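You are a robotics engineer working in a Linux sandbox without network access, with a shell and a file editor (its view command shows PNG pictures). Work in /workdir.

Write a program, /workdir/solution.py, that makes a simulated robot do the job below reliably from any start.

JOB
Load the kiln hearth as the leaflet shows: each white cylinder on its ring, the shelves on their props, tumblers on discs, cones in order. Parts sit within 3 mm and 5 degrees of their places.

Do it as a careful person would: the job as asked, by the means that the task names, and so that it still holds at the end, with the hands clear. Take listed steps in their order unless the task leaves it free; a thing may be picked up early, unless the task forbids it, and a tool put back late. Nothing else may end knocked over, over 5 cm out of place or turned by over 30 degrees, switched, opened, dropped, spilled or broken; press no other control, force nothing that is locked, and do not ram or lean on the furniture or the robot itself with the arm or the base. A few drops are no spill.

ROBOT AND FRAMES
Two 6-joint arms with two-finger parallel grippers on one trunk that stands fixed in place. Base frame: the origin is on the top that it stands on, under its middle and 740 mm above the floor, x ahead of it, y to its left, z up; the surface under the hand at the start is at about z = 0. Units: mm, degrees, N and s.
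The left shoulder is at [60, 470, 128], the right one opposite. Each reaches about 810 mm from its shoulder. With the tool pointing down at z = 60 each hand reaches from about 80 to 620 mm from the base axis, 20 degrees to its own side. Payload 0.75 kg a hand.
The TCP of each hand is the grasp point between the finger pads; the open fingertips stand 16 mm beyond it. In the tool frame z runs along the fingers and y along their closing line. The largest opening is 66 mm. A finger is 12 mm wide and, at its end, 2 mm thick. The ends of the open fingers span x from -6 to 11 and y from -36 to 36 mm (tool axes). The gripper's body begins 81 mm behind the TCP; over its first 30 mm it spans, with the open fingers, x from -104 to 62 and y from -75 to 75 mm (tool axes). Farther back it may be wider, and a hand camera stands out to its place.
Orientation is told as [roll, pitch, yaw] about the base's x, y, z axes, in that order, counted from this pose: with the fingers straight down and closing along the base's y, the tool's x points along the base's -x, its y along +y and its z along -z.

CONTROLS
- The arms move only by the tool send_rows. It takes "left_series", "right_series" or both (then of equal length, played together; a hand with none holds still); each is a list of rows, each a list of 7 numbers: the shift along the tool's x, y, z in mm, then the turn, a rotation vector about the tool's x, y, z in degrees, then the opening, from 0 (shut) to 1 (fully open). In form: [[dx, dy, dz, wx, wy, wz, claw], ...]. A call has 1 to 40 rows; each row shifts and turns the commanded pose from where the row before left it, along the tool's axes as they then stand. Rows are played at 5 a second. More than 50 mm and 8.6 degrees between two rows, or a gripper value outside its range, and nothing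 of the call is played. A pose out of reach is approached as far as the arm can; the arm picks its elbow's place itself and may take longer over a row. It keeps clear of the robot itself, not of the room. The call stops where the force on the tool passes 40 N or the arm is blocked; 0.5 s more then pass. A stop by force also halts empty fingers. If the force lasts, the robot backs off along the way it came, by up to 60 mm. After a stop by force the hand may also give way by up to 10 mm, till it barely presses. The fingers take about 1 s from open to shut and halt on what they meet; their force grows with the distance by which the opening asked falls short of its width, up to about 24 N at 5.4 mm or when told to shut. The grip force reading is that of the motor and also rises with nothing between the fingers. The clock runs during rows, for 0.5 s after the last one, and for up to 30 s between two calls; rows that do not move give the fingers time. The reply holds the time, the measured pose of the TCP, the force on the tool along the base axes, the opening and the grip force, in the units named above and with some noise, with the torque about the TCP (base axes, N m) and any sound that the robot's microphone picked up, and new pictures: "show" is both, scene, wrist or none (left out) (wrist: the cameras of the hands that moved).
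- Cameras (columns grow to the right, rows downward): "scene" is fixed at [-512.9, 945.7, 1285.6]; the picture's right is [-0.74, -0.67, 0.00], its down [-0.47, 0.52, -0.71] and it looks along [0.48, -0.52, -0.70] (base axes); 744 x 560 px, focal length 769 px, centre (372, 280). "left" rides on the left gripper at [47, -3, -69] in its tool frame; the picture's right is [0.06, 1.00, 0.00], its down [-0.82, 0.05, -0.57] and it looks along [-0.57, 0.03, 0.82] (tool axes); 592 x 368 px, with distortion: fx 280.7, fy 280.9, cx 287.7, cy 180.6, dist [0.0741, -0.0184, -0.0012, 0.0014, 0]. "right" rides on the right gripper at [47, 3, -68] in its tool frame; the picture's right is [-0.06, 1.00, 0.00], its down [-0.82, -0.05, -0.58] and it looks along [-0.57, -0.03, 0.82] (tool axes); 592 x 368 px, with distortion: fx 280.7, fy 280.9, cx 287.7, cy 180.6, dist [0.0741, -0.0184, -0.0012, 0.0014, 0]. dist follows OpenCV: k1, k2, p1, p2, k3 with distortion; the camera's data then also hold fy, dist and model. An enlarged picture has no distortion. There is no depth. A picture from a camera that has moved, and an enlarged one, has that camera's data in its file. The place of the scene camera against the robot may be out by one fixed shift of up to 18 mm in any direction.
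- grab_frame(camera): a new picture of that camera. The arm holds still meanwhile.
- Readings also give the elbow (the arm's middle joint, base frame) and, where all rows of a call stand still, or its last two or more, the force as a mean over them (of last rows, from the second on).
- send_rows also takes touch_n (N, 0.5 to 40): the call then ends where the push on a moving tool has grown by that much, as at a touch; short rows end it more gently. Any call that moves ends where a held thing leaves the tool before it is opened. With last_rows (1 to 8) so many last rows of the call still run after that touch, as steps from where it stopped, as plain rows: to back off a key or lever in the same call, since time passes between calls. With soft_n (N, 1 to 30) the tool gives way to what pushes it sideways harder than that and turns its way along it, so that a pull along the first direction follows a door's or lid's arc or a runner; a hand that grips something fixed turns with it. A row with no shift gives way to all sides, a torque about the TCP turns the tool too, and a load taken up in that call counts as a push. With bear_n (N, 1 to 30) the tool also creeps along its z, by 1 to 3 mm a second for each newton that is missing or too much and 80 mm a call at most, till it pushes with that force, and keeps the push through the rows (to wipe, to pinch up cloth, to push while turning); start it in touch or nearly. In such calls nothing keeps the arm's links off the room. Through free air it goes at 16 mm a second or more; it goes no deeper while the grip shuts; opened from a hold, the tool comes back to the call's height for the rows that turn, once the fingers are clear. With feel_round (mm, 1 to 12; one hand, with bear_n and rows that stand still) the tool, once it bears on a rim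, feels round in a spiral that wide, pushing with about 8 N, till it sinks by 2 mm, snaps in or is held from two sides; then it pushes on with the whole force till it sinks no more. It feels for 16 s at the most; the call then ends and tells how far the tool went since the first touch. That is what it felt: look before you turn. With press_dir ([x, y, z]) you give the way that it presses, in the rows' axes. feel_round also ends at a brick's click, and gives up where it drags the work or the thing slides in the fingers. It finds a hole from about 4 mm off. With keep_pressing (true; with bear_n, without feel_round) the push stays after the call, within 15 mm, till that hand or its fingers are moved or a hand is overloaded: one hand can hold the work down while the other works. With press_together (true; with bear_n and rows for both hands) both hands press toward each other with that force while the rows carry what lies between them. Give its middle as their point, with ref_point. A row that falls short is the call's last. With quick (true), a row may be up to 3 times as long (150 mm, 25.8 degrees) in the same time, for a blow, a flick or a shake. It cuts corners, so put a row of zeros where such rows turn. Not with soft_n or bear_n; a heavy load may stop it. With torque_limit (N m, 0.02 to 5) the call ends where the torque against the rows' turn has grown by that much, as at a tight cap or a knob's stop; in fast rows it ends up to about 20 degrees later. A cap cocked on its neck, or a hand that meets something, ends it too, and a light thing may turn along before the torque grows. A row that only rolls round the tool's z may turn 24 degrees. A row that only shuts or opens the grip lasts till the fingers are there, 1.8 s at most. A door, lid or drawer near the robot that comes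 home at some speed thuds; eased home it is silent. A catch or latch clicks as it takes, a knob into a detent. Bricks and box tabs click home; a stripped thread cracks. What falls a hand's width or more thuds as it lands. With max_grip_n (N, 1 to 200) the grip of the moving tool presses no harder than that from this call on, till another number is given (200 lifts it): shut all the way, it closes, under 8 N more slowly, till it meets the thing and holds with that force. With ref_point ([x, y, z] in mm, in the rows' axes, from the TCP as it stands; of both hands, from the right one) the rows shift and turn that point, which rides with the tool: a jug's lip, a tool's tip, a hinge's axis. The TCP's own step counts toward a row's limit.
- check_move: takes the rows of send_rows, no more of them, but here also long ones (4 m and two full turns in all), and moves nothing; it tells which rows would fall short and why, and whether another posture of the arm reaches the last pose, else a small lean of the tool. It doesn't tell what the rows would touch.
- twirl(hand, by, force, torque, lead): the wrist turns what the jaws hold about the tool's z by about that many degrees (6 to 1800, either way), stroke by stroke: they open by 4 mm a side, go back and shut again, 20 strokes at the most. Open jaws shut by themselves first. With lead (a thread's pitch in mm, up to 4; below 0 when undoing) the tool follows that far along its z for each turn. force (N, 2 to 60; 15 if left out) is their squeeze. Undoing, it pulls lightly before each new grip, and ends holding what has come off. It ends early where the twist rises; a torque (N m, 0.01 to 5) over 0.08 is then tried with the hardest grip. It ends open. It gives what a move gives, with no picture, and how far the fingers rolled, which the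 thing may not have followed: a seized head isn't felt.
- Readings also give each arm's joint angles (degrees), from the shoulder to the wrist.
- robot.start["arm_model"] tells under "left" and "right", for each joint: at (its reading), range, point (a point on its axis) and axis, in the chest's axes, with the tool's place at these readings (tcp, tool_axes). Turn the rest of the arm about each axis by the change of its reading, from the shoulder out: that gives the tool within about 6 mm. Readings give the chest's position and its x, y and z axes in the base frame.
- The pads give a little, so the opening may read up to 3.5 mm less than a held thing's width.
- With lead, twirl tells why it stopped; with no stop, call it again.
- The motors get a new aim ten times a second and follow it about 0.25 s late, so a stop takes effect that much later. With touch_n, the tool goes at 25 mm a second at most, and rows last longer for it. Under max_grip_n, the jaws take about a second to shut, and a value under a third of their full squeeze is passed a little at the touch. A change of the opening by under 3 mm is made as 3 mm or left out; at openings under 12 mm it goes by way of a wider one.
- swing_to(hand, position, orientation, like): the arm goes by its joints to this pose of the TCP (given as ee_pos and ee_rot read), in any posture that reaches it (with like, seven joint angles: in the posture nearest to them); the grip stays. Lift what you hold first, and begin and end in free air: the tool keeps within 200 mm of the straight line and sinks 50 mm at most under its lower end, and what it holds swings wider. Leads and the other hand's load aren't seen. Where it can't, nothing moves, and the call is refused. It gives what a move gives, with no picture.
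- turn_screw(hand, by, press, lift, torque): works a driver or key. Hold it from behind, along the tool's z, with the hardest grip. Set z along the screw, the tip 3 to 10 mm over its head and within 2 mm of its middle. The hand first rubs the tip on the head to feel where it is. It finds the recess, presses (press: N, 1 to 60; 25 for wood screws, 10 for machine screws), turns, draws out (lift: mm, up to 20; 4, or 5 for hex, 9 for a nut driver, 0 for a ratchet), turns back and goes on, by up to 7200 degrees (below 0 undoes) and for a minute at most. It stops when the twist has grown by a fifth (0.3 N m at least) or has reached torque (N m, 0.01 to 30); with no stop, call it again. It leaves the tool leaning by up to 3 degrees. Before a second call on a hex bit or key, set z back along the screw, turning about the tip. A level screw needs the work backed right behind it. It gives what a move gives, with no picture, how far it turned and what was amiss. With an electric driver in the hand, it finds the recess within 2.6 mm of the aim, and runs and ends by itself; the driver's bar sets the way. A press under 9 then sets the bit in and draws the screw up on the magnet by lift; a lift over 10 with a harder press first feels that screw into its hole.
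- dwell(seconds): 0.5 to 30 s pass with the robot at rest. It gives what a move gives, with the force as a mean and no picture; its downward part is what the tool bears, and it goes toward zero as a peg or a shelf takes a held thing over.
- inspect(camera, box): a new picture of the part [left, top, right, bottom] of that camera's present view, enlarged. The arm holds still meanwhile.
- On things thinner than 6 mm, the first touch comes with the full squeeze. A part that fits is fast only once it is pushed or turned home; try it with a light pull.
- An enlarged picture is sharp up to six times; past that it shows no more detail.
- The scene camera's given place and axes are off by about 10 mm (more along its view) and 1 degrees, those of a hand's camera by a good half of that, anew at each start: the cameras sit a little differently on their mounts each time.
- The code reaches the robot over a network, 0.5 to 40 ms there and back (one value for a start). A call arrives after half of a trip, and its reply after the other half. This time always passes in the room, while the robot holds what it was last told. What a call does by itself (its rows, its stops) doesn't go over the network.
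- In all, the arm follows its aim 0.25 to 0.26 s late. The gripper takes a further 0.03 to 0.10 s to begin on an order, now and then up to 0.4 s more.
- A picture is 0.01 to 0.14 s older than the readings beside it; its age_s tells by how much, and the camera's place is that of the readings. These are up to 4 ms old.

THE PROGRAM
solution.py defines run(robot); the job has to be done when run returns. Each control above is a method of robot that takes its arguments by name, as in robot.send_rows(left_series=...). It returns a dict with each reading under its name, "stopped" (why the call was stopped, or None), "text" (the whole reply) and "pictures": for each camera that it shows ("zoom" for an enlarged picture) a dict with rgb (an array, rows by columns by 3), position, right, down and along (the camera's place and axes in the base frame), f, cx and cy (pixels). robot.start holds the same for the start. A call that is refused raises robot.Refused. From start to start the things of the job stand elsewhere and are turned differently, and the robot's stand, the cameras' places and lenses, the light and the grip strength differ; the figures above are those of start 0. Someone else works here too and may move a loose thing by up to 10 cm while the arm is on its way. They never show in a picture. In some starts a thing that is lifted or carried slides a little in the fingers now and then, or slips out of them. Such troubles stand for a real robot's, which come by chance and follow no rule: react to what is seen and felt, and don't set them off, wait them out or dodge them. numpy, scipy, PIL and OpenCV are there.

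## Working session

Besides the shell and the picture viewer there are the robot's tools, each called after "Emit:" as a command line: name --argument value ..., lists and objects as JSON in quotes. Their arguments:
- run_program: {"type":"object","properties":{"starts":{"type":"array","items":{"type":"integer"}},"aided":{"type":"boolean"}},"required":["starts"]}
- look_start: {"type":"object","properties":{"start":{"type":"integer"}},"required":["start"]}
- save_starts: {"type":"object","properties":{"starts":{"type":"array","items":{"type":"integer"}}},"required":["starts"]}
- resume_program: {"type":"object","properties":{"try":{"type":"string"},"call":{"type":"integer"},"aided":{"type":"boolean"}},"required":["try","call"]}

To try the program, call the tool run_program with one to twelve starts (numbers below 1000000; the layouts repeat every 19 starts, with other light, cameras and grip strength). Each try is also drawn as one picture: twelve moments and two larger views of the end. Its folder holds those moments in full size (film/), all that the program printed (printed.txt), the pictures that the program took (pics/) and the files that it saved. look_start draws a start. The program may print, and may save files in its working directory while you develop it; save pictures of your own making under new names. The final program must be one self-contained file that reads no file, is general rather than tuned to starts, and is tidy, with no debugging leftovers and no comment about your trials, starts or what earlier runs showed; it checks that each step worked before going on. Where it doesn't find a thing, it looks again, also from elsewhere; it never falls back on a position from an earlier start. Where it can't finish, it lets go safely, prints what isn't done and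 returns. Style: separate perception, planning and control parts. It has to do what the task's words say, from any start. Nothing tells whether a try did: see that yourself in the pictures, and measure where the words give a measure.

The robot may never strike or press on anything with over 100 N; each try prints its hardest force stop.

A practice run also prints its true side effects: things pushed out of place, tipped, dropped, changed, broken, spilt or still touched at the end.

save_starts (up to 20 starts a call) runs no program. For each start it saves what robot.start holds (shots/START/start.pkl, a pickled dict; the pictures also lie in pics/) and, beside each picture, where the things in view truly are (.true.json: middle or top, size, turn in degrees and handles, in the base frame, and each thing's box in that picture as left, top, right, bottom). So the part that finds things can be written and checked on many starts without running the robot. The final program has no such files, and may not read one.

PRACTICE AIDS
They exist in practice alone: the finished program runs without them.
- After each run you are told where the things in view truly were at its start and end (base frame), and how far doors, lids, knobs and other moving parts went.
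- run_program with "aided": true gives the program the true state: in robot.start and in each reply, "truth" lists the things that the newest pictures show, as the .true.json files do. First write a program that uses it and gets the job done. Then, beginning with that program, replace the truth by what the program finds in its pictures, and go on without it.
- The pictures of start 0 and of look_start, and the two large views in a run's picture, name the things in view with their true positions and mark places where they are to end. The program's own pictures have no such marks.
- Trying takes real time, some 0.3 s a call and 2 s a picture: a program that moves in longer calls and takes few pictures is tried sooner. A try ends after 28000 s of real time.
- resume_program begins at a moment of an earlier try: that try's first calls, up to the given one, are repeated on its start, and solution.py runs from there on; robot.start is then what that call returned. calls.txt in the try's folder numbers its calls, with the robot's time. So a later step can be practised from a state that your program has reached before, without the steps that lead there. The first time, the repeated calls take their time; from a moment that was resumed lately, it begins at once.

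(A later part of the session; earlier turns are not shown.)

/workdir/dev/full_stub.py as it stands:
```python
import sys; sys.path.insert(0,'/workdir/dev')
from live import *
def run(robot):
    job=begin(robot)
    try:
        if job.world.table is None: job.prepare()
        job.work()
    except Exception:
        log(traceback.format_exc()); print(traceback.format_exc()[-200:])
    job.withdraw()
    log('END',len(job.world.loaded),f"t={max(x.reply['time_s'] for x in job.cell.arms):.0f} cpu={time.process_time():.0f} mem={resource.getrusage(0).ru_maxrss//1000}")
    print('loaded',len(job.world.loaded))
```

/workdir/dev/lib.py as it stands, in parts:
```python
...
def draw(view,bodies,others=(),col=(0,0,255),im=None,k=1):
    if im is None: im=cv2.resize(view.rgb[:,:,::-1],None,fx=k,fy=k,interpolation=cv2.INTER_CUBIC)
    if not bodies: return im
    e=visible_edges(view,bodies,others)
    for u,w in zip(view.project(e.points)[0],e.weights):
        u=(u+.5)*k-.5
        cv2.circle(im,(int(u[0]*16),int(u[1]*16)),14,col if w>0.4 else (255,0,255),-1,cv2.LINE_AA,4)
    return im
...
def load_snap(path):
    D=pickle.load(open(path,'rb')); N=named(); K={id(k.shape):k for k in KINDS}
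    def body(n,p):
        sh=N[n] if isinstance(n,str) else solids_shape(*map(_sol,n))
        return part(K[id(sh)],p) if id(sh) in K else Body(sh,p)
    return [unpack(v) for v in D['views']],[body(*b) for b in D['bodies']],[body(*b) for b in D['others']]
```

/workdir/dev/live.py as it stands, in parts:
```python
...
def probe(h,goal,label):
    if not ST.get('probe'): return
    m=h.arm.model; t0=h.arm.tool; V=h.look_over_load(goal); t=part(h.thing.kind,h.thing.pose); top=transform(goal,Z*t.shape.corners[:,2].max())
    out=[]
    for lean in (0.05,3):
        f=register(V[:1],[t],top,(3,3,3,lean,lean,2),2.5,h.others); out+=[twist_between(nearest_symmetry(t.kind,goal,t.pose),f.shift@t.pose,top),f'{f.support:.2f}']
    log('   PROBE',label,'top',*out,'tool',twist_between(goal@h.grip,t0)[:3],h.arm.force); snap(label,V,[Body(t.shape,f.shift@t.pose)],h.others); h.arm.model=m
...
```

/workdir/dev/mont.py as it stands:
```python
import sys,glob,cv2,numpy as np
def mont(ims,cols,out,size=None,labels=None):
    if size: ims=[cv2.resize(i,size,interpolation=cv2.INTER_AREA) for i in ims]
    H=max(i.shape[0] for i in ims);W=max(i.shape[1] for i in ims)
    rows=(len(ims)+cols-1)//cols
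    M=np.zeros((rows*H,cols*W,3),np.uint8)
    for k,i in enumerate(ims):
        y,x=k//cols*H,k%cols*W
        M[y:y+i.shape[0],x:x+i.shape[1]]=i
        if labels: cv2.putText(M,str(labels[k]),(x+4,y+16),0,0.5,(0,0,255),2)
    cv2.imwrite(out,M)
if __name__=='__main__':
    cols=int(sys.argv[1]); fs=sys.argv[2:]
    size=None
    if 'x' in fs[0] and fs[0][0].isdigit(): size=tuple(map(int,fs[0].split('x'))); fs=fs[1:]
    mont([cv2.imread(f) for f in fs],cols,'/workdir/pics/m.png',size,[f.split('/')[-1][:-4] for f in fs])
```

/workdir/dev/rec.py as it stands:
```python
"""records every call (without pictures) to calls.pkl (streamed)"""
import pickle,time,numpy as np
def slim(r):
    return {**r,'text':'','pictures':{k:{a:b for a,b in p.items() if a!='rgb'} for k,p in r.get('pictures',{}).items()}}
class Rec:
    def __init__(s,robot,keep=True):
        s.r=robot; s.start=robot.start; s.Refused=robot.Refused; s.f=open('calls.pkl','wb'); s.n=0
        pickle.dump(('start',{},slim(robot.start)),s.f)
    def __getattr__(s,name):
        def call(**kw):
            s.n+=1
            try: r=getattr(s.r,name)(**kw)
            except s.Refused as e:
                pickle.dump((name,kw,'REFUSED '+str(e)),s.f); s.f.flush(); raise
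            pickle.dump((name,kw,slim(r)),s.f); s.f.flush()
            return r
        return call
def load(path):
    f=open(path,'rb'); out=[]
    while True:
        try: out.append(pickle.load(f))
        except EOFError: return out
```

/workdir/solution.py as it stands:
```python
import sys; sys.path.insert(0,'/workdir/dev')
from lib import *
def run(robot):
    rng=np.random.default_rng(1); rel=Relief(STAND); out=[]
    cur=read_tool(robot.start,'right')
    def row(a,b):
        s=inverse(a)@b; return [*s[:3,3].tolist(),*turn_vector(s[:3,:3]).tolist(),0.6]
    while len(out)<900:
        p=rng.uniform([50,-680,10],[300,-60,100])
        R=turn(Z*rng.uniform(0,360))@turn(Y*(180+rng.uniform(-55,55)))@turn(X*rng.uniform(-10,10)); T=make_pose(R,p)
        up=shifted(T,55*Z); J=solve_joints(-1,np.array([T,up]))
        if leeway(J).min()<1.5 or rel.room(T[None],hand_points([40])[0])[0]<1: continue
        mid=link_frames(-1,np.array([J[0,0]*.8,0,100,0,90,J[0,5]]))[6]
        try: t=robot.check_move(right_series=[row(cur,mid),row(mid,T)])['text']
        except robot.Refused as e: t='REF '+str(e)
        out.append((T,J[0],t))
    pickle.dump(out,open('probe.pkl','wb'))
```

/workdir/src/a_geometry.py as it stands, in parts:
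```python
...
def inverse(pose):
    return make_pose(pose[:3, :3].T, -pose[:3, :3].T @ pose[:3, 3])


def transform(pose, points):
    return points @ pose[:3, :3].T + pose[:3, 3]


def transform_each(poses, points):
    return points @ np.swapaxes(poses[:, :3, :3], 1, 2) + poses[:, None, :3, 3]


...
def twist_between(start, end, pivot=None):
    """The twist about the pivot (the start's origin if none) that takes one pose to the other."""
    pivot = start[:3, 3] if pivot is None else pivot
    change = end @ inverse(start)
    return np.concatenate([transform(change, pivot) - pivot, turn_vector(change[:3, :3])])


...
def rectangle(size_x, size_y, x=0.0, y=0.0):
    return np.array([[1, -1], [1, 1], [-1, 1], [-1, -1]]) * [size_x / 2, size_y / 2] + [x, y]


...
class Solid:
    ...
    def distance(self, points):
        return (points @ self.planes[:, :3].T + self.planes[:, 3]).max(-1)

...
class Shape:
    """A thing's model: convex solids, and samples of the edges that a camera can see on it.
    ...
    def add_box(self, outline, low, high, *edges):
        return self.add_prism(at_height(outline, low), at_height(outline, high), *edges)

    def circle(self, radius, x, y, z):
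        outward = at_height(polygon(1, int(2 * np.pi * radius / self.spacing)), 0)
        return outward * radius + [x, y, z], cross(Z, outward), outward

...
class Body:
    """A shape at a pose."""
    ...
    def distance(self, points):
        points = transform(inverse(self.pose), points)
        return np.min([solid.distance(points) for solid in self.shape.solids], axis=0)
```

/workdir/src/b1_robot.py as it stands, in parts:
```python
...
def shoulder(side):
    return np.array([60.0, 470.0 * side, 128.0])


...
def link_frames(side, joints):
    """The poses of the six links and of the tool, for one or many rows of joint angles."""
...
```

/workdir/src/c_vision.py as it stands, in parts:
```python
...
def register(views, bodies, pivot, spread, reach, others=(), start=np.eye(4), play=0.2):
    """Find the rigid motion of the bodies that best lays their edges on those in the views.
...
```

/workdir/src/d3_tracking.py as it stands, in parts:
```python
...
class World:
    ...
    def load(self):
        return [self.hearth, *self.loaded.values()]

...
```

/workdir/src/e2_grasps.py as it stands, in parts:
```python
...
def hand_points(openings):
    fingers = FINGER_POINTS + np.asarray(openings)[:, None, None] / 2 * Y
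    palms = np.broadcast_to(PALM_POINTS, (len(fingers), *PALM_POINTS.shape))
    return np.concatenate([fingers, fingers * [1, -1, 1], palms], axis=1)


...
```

```bash
cd /workdir && cp dev/full_stub.py solution.py; cd dev; cat > t.py <<'EOF'
from lib import *
import re,collections
P=pickle.load(open('/workdir/runs/024_start2/probe.pkl','rb'))
c=collections.Counter(re.sub(r'[-\d.]+','#',t)[:260] for _,_,t in P)
for k,v in c.most_common(8): print(v,k)
T=np.array([p[0] for p in P]); J=np.array([p[1] for p in P]); bad=np.array(['body' in p[2] for p in P])
F=link_frames(-1,J); sh=shoulder(-1)
feat={'waist':J[:,0],'bend':J[:,2],'j5':J[:,4]}
for z in (16,0,-50,-100,-150,-200):
    q=transform_each(T,np.array([[0,0,z]]))[:,0]; feat[f'r{z}']=np.linalg.norm((q-sh)[:,:2],axis=1); feat[f'x{z}']=q[:,0];feat[f'd{z}']=np.linalg.norm((q-sh),axis=1)
for k,v in feat.items(): print(k,np.percentile(v[bad],[0,10,50,90,100]).round(),np.percentile(v[~bad],[0,2,10,50,90,100]).round())
EOF
python t.py
```

```text
729 every row is in reach
62 right hand would fall short: row # (row #: the arm would meet the robot's body; short by # mm and # degrees; no clear posture reaches the last pose from here; it does with the tool turned by [#, #, #] degrees about the base axes)
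50 right hand would fall short: row #, # (row #: joint # at its end (# is at the shoulder); short by # mm and # degrees; another posture of the arm reaches the last pose)
23 right hand would fall short: row # (row #: the arm would meet the robot's body; short by # mm and # degrees; no clear posture reaches the last pose from here)
20 right hand would fall short: row #, # (row #: the arm would meet the robot's body; short by # mm and # degrees; no clear posture reaches the last pose from here)
11 right hand would fall short: row #, # (row #: the arm would meet the robot's body; short by # mm and # degrees; no clear posture reaches the last pose from here; it does with the tool turned by [#, #, #] degrees about the base axes)
4 right hand would fall short: row #, # (row #: joint # at its end (# is at the shoulder); short by # mm and # degrees; no clear posture reaches the last pose from here; it does with the tool turned by [#, #, #] degrees about the base axes)
1 right hand would fall short: row # (row #: the arm would meet the robot's body; short by # mm and # degrees; another posture of the arm reaches the last pose)
waist [-108.  -96.  -71.   28.   74.] [-88. -61. -42.  38.  68.  74.]
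bend [118. 135. 146. 155. 163.] [ 65.  81. 101. 133. 151. 163.]
j5 [16. 49. 67. 85. 96.] [ 16.  26.  40.  64.  88. 107.]
r16 [ 85. 119. 165. 212. 451.] [125. 147. 177. 250. 386. 472.]
x16 [ 57.  74. 159. 207. 281.] [ 45.  72. 132. 232. 287. 307.]
d16 [101. 133. 191. 233. 453.] [135. 164. 196. 263. 395. 476.]
r0 [ 96. 124. 165. 213. 439.] [128. 149. 179. 249. 386. 466.]
x0 [ 53.  75. 160. 204. 269.] [ 51.  78. 136. 231. 287. 300.]
d0 [105. 135. 185. 228. 440.] [133. 164. 192. 260. 393. 469.]
r-50 [117. 143. 167. 218. 401.] [137. 162. 182. 251. 388. 478.]
x-50 [ 41.  71. 158. 201. 232.] [ 71. 102. 147. 236. 291. 338.]
d-50 [117. 145. 174. 221. 401.] [138. 163. 187. 252. 389. 480.]
r-100 [127. 157. 173. 232. 364.] [125. 162. 181. 257. 390. 496.]
x-100 [ 29.  62. 146. 217. 256.] [ 77. 118. 155. 236. 302. 377.]
d-100 [140. 159. 177. 232. 365.] [134. 166. 184. 259. 392. 496.]
r-150 [136. 157. 187. 245. 326.] [108. 154. 176. 265. 401. 514.]
x-150 [ 11.  48. 137. 230. 293.] [ 72. 125. 159. 239. 320. 416.]
d-150 [143. 168. 201. 252. 332.] [139. 165. 191. 273. 407. 516.]
r-200 [125. 158. 198. 271. 358.] [ 91. 137. 171. 273. 417. 532.]
x-200 [-10.  38. 131. 244. 329.] [ 66. 124. 158. 241. 343. 455.]
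d-200 [150. 187. 233. 284. 361.] [149. 166. 209. 295. 429. 540.]
```

```bash
cd /workdir/dev; cat >> t.py <<'EOF'
print()
im=np.full((700,1400,3),255,np.uint8)
for k,z in enumerate((0,-110)):
    q=transform_each(T,np.array([[0,0,z]]))[:,0]
    for p,b in zip(q,bad): cv2.circle(im,(int(700*k+(-p[1])),int(500-p[0])),3,(0,0,255) if b else (0,160,0),-1)
    cv2.circle(im,(700*k+470,440),112,(0,0,0)); cv2.circle(im,(700*k,500),48,(0,0,0))
cv2.imwrite('/workdir/pics/m.png',im[100:600])
# distance of hand points to the shoulder axis / upper arm
H=transform_each(T,hand_points([40])[0]); r=np.linalg.norm((H-sh)[...,:2],axis=2)
best=[]
for zt in (60,100,130,170,220,400):
    d=np.hypot(r,np.maximum(H[...,2]-zt,0)).min(1); best.append((zt,np.percentile(d[bad],[50,80,90,95]).round(),np.percentile(d[~bad],[0,1,3,10]).round()))
print(*best,sep='\n')
EOF
python t.py | tail -7
```

```text
(60, array([111., 143., 159., 174.]), array([ 80.,  92.,  97., 117.]))
(100, array([ 97., 129., 150., 160.]), array([ 71.,  78.,  86., 103.]))
(130, array([ 89., 123., 148., 157.]), array([62., 71., 81., 97.]))
(170, array([ 87., 120., 144., 155.]), array([44., 67., 75., 93.]))
(220, array([ 86., 120., 144., 154.]), array([35., 64., 74., 91.]))
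(400, array([ 86., 120., 144., 154.]), array([35., 64., 74., 91.]))
```

View /workdir/pics/m.png

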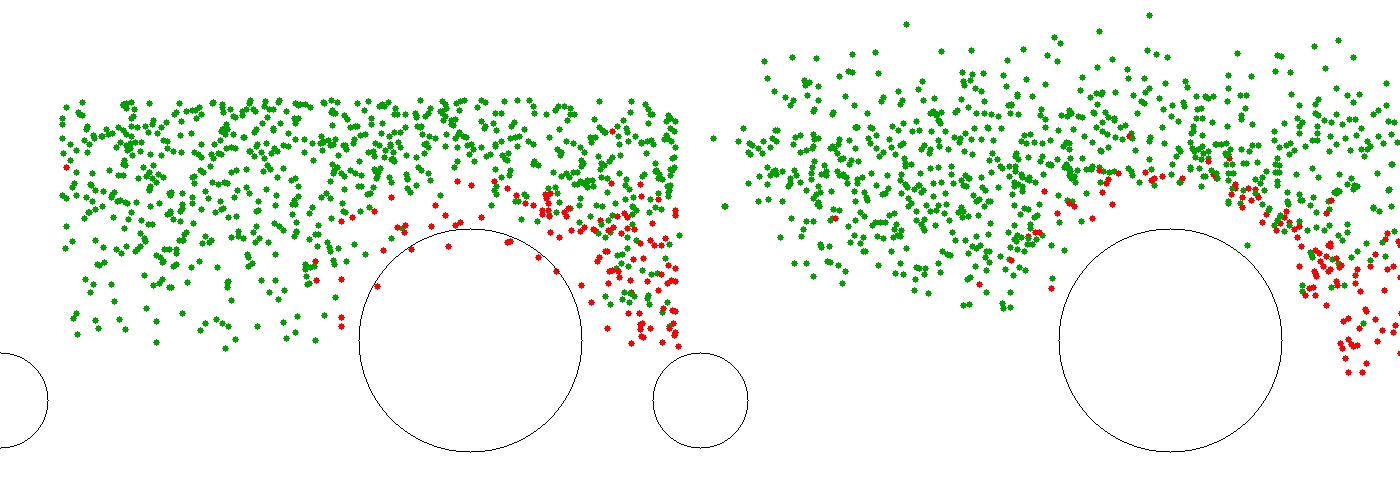

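```bash
cd /workdir/dev; cat > t2_.py <<'EOF'
exec(open('t.py').read().split("feat=")[0].replace("for k,v in c.most","for k,v in [] and c.most"))
bad=np.array(['body' in p[2] for p in P]); ok=np.array(['every row' in p[2] for p in P])
for a in range(-110,-30,10): m=(J[:,0]>=a)&(J[:,0]<a+10); print(a,bad[m].sum(),ok[m].sum(),end=' | ')
m=J[:,0]>-50; print('\n',bad[m].sum())
H=transform_each(T,hand_points([40])[0]); r=np.linalg.norm((H-sh)[...,:2],axis=2); HP=hand_points([40])[0]
up=Body(LINKS[1],np.eye(4))
for i in np.flatnonzero(bad&m):
    d=np.hypot(r[i],np.maximum(H[i,:,2]-170,0)); k=d.argmin(); du=up.distance(transform(inverse(F[i,1]),H[i]))
    print(J[i].round(),int(d[k]),HP[k].round(),int(H[i,k,2]),int(du.min()),re.findall(r'short by ([\d.]+)',P[i][2]))
d=np.hypot(r,np.maximum(H[...,2]-170,0)).min(1)
for a in range(40,140,10): q=m&(d>=a)&(d<a+10); print(a,bad[q].sum(),ok[q].sum(),end=' | ')
print()
for a in range(140,166,3): q=m&(J[:,2]>=a)&(J[:,2]<a+3); print(a,bad[q].sum(),ok[q].sum(),end=' | ')
EOF
python t2_.py
```

```text
-110 7 0 | -100 14 0 | -90 10 0 | -80 29 0 | -70 8 15 | -60 2 22 | -50 9 37 | -40 3 38 | 
 47
[ -37.  -27.  150.   20.   67. -124.] 72 [-32.  83. -87.] 165 80 ['11.0']
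[-44. -29. 152.  -4.  52. 123.] 73 [ -45.  -82. -113.] 161 89 ['3.0']
[-24. -13. 145.   2.  82.  -4.] 79 [ 70.   5. -60.] 157 82 ['32.0']
[-17.   7. 140.  -3.  84.  -9.] 87 [ 6. 22. 16.] 37 92 ['26.0']
[ -7. -25. 148. -19.  67. -45.] 72 [ 45.  82. -79.] 157 84 ['5.0']
[-47. -24. 151.  -9.  60. -37.] 72 [ 45.  82. -79.] 134 103 ['17.0']
[-21. -15. 153. -16.  52. -36.] 74 [ 45.  82. -79.] 102 117 ['23.0']
[ -13.   -5.  149.   29.   79. -159.] 65 [-45.  82. -79.] 143 56 ['40.0']
[ -49.  -20.  146.   14.   70. -146.] 78 [-45.  82. -79.] 154 71 ['11.0']
[-38. -29. 157.  -0.  49.  75.] 62 [  34.  -82. -113.] 144 103 ['31.0']
[-10.  -7. 153. -46.  65. -29.] 88 [  45.   82. -113.] 150 96 ['11.0']
[ 13. -17. 153. -35.  67. 125.] 75 [ 25. -83. -87.] 122 76 ['21.0']
[ 41. -29. 148. -13.  78. 122.] 54 [-45. -82. -79.] 186 67 ['22.0']
[ 70.  -2. 138.   9.  85.  13.] 104 [  6. -22.  16.] 57 87 ['9.0']
[-41. -20. 143. -14.  86. -30.] 79 [ 45.  82. -79.] 192 74 ['5.0']
[ 15. -11. 153.  43.  71.  41.] 79 [-18. -83. -87.] 114 74 ['18.0']
[ 56. -10. 146. -27.  82. 143.] 73 [-45. -82. -79.] 173 69 ['26.0']
[-17. -27. 156. -13.  48. 145.] 69 [ -45.  -82. -113.] 139 69 ['15.0']
[  7. -10. 142.   3.  90.  -6.] 81 [  6. -20.  16.] 75 77 ['29.0']
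[  37.  -18.  151.   29.   64. -147.] 74 [-45.  82. -79.] 132 68 ['4.0']
[ 55. -20. 154.  -9.  46. 110.] 87 [ -18.  -83. -103.] 124 108 ['5.0']
[-44. -24. 153.  13.  59.  18.] 83 [ 45. -82. -79.] 118 119 ['12.0']
[-48. -19. 154.  12.  48. 108.] 73 [-45. -82. -79.] 102 99 ['18.0']
[ -5.  -8. 146.  19.  88.  20.] 71 [ 43. -52. -49.] 146 75 ['41.0']
[ 70. -36. 150.  -5.  79. 163.] 44 [-111.  -30.  -96.] 209 50 ['12.0']
[ 11.   1. 135.  -0.  91.  -1.] 112 [ 6. 20. 16.] 68 97 ['4.0']
[  0. -23. 156. -10.  48.  84.] 69 [ 45. -82. -79.] 101 108 ['14.0']
[ 29.   5. 141.  25.  83.  20.] 102 [ 45. -82. -79.] 138 85 ['25.0']
[ -42.  -22.  156.   -4.   47. -104.] 69 [-45.  82. -79.] 100 99 ['30.0']
[ -4. -11. 146. -22.  78. 156.] 75 [-45. -82. -79.] 153 62 ['32.0']
[-10. -11. 156.  37.  57.  24.] 68 [  45.  -82. -113.] 130 105 ['27.0']
[ 72.  -9. 143. -17.  85. 152.] 86 [-45. -82. -79.] 173 74 ['25.0']
[ 74.   2. 131. -98.  16. 117.] 276 [  35.  -36. -174.] 176 214 ['62.0']
[ 36.  -7. 145. -28.  77. 146.] 86 [-45. -82. -79.] 157 80 ['6.0']
[-19.  -3. 141.  15.  90.   6.] 89 [  6. -22.  16.] 70 77 ['34.0']
[ -44.   -8.  146.   23.   84. -162.] 77 [-45.  82. -79.] 157 60 ['45.0']
[ 28. -11. 144. -14.  83. 160.] 86 [-39. -52. -49.] 136 63 ['31.0']
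[-37. -31. 152.  17.  63. -91.] 60 [ 45.  82. -79.] 138 91 ['13.0']
[-19. -26. 148. -21.  70. 142.] 65 [-45. -82. -79.] 160 68 ['10.0']
[ 42.  -3. 145.  24.  82.  11.] 86 [ 43. -52. -49.] 118 80 ['36.0']
[-48. -24. 160. -46.  47. -83.] 74 [ -45.   82. -113.] 127 107 ['17.0']
[ 19. -25. 153.   8.  62.  78.] 63 [  4. -83. -95.] 149 95 ['35.0']
[ 31. -20. 153.  15.  49.  65.] 84 [  34.  -82. -113.] 144 119 ['7.0']
[ 17. -21. 142.   9.  83.   3.] 82 [ 69. -19. -57.] 171 84 ['10.0']
[ 15. -22. 153.  21.  56.  90.] 67 [-45. -82. -79.] 115 103 ['15.0']
[ 26. -13. 151. -20.  56. -49.] 81 [ 45.  82. -79.] 117 106 ['5.0']
[  0.   2. 156. -56.  63. 156.] 85 [ 45. -82. -79.] 38 80 ['37.0']
40 1 1 | 50 1 2 | 60 10 7 | 70 17 14 | 80 14 34 | 90 0 31 | 100 2 38 | 110 1 33 | 120 0 34 | 130 0 43 | 
140 6 51 | 143 6 49 | 146 7 44 | 149 6 41 | 152 11 21 | 155 6 17 | 158 1 15 | 161 0 5 | 164 0 0 | 
```

```bash
cd /workdir/dev; cat > tile.py <<'EOF'
from lib import *
import glob
from scipy.optimize import minimize
S=[]
for run,lo,hi in (('023_start35',765,1700),('023_start24',822,879),('023_start31',945,2600)):
    fs=[f for f in sorted(glob.glob(f'/workdir/runs/{run}/snap/*_held.pkl')) if lo<int(f.split('/')[-1][:4])<hi and len(glob.glob(f[:-4]+'?.jpg'))==2]
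    for f in fs[::max(1,len(fs)//5)][:5]:
        V,B,O=load_snap(f); S.append((V,B[0].pose,[o for o in O if np.linalg.norm(o.position-B[0].position)<120]))
print(len(S))
def shape(p):
    t,l,top,gb,fx,fy,fh,r,r2,t2=p
    s=Shape(2.0).add_box(rectangle(fx,fy),-35,-35+fh,r2,(0.3,0.3,1),Shape.ROUND)
    s.add_box(rectangle(t2,fy),-35+fh,gb,r2,(0,0.3,0),Shape.ROUND)
    return s.add_box(rectangle(t,l),gb,top,r,(0.7,1,1),Shape.ROUND)
def score(p,upd=False):
    sh=shape(p); tot=0; out=[]
    for i,(V,pose,O) in enumerate(S):
        f=register(V,[Body(sh,pose)],pose[:3,3],(2,2,2,1,1,1),1.0,O,play=0.12); tot+=f.support
        out.append(twist_between(pose,f.shift@pose)[2])
        if upd: S[i]=(V,f.shift@pose,O)
    return tot/len(S),np.mean(out)
p=np.array([7.6,36.6,15.3,-14.5,34,36,4,0.9,0.6,6.5]); print(score(p,True),score(p,True))
for it,st in enumerate((0.4,0.3,0.2,0.1)):
    for k in range(len(p)):
        c=[p+np.eye(len(p))[k]*d*st for d in (-1,0,1)]; p=max(c,key=lambda q:score(q)[0])
    print(p,score(p,True),flush=True)
sh=shape(p); mont([draw(v,[Body(sh,pose)],O) for V,pose,O in S[::5] for v in V],3,'/workdir/pics/m.png')
EOF
time python tile.py
```

```text
15
(np.float64(0.5440401181109389), np.float64(-0.8019166460387377)) (np.float64(0.5458667705233414), np.float64(-0.07919957358476117))
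[  7.2  36.2  14.9 -14.1  33.6  36.4   4.    0.9   0.6   6.9] (np.float64(0.5989393768069108), np.float64(0.6672434666861439))
[  7.5  35.9  15.2 -13.8  33.6  36.1   3.7   1.2   0.9   7.2] (np.float64(0.6414137161520587), np.float64(0.1699566876213737))
[  7.5  35.9  15.4 -13.8  33.6  35.9   3.9   1.2   1.1   7.4] (np.float64(0.6447470282893214), np.float64(-0.10058978913158967))
[  7.5  35.8  15.5 -13.9  33.6  35.9   3.9   1.2   1.2   7.4] (np.float64(0.6495730997967125), np.float64(0.04454387732188631))
real	0m21.592s
user	0m21.515s
sys	0m0.280s
```

```bash
cd /workdir; wc -l src/*.py; cat dev/full_stub.py; cat dev/live.py; cat dev/ed.py
```

```text
   324 src/a_geometry.py
   155 src/b1_robot.py
   197 src/b2_things.py
   288 src/c_vision.py
   170 src/d1_calibration.py
   294 src/d2_finder.py
   142 src/d3_tracking.py
   121 src/e1_routes.py
   207 src/e2_grasps.py
   176 src/e3_transfers.py
   142 src/f1_arm.py
    41 src/g1_cell.py
   164 src/g2_survey.py
   233 src/g3_handling.py
    91 src/h_job.py
  2745 total
import sys; sys.path.insert(0,'/workdir/dev')
from live import *
def run(robot):
    job=begin(robot)
    try:
        if job.world.table is None: job.prepare()
        job.work()
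    except Exception:
        log(traceback.format_exc()); print(traceback.format_exc()[-200:])
    job.withdraw()
    log('END',len(job.world.loaded),f"t={max(x.reply['time_s'] for x in job.cell.arms):.0f} cpu={time.process_time():.0f} mem={resource.getrusage(0).ru_maxrss//1000}")
    print('loaded',len(job.world.loaded))
"""dev hooks for live runs: log, snap, checkpoint, resume"""
import lib,os,io,traceback,resource
from lib import *
from rec import Rec
G=vars(lib); ST={'n':0,'robot':None,'base':0,'t':0}
OUT=open('log.txt','a')
def now():
    return ST['base']+ST['robot'].n
def log(*a):
    print(f"[{now()}]",*a,file=OUT,flush=True)
os.makedirs('snap',exist_ok=True)
def snap(name,views,bodies,others=()):
    for i,v in enumerate(views):
        cv2.imwrite(f'snap/{now():04d}_{name}{i}.jpg',draw(v,bodies,others),[1,80])
    nm={id(v):k for k,v in statics().items()}
    pk=lambda B:[(nm.get(id(b.shape)) or [s.corners for s in b.shape.solids],b.pose) for b in B]
    pickle.dump(dict(views=[{**pack0(v),'rgb':cv2.imencode('.jpg',v.rgb,[1,96,cv2.IMWRITE_JPEG_SAMPLING_FACTOR,cv2.IMWRITE_JPEG_SAMPLING_FACTOR_444])[1]} for v in views],bodies=pk(bodies),others=pk(others)),open(f'snap/{now():04d}_{name}.pkl','wb'))
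def pack0(v): return dict(f=v.focal,cx=v.centre[0]+.5,cy=v.centre[1]+.5,pose=v.pose,blk=[([s.corners for s in b.shape.solids],b.pose) for b in v.blockers])
def statics():
    d={}
    for k,v in G.items():
        if isinstance(v,(Shape,Kind,Body)): d[k]=v
    for i,s in enumerate(PLAN): d[f'slot{i}']=s
    for k in KINDS: d['shape '+k.name]=k.shape
    for k,v in BOARDS.items(): d[f'board{k}']=v
    d['robot']=ST['robot']
    return d
def dump(o,path):
    ids={id(v):k for k,v in statics().items()}
    class P(pickle.Pickler):
        def persistent_id(s,x): return ids.get(id(x))
    with open(path,'wb') as f: P(f).dump(o)
def undump(path):
    d=statics()
    class U(pickle.Unpickler):
        def persistent_load(s,k): return d[k]
    return U(open(path,'rb')).load()
def checkpoint(job):
    os.makedirs('ck',exist_ok=True); dump(job,f'ck/{now()}.pkl'); a=job.cell.arms
    log(f"CHECKPOINT t={max(x.reply['time_s'] for x in a):.0f} cpu={time.process_time():.0f} mem={resource.getrusage(0).ru_maxrss//1000}")
def probe(h,goal,label):
    if not ST.get('probe'): return
    m=h.arm.model; t0=h.arm.tool; V=h.look_over_load(goal); t=part(h.thing.kind,h.thing.pose); top=transform(goal,Z*t.shape.corners[:,2].max())
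    out=[]
    for lean in (0.05,3):
        f=register(V[:1],[t],top,(3,3,3,lean,lean,2),2.5,h.others); out+=[twist_between(nearest_symmetry(t.kind,goal,t.pose),f.shift@t.pose,top),f'{f.support:.2f}']
    log('   PROBE',label,'top',*out,'tool',twist_between(goal@h.grip,t0)[:3],h.arm.force); snap(label,V,[Body(t.shape,f.shift@t.pose)],h.others); h.arm.model=m
TR=open('trace.pkl','ab')
def trace(arm,trail,ways,free):
    pickle.dump(dict(n=now(),side=arm.side,start=trail[0],goal=trail[-1],rows=len(trail)-3,way=ways[-1],sag=arm.sag,band=arm.band,end=arm.joints,free=free,hold=arm.holding,t=arm.reply['time_s']),TR); TR.flush()
G.update(trace=trace,probe=probe,log=log,snap=snap,checkpoint=checkpoint)
def begin(robot):
    r=Rec(robot,ST.get("keep",False)); ST['robot']=r
    if robot.start['time_s']>1:
        resume=[l.strip() for l in open('/workdir/resume.txt') if l.split('/')[-3].split('_')[1]==os.getcwd().split('/')[-1].split('_')[1]][-1]; log('RESUME',resume)
        ST['base']=int(os.path.basename(resume)[:-4]); return undump(resume)
    return Job(r)
def sub(f,a,b,n=1):
    f=f if f[0]=='/' else __import__('glob').glob(f'/workdir/src/{f}*')[0]
    s=open(f).read(); assert s.count(a)>=1,(f,a); open(f,'w').write(s.replace(a,b) if n==0 else s.replace(a,b,n))
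def between(f,a,b,new):
    """replace from the start of a up to (not including) b; b=None: to the end"""
    f=f if f[0]=='/' else __import__('glob').glob(f'/workdir/src/{f}*')[0]
    s=open(f).read(); i=s.index(a); j=len(s) if b is None else s.index(b,i+1); open(f,'w').write(s[:i]+new+s[j:])
```

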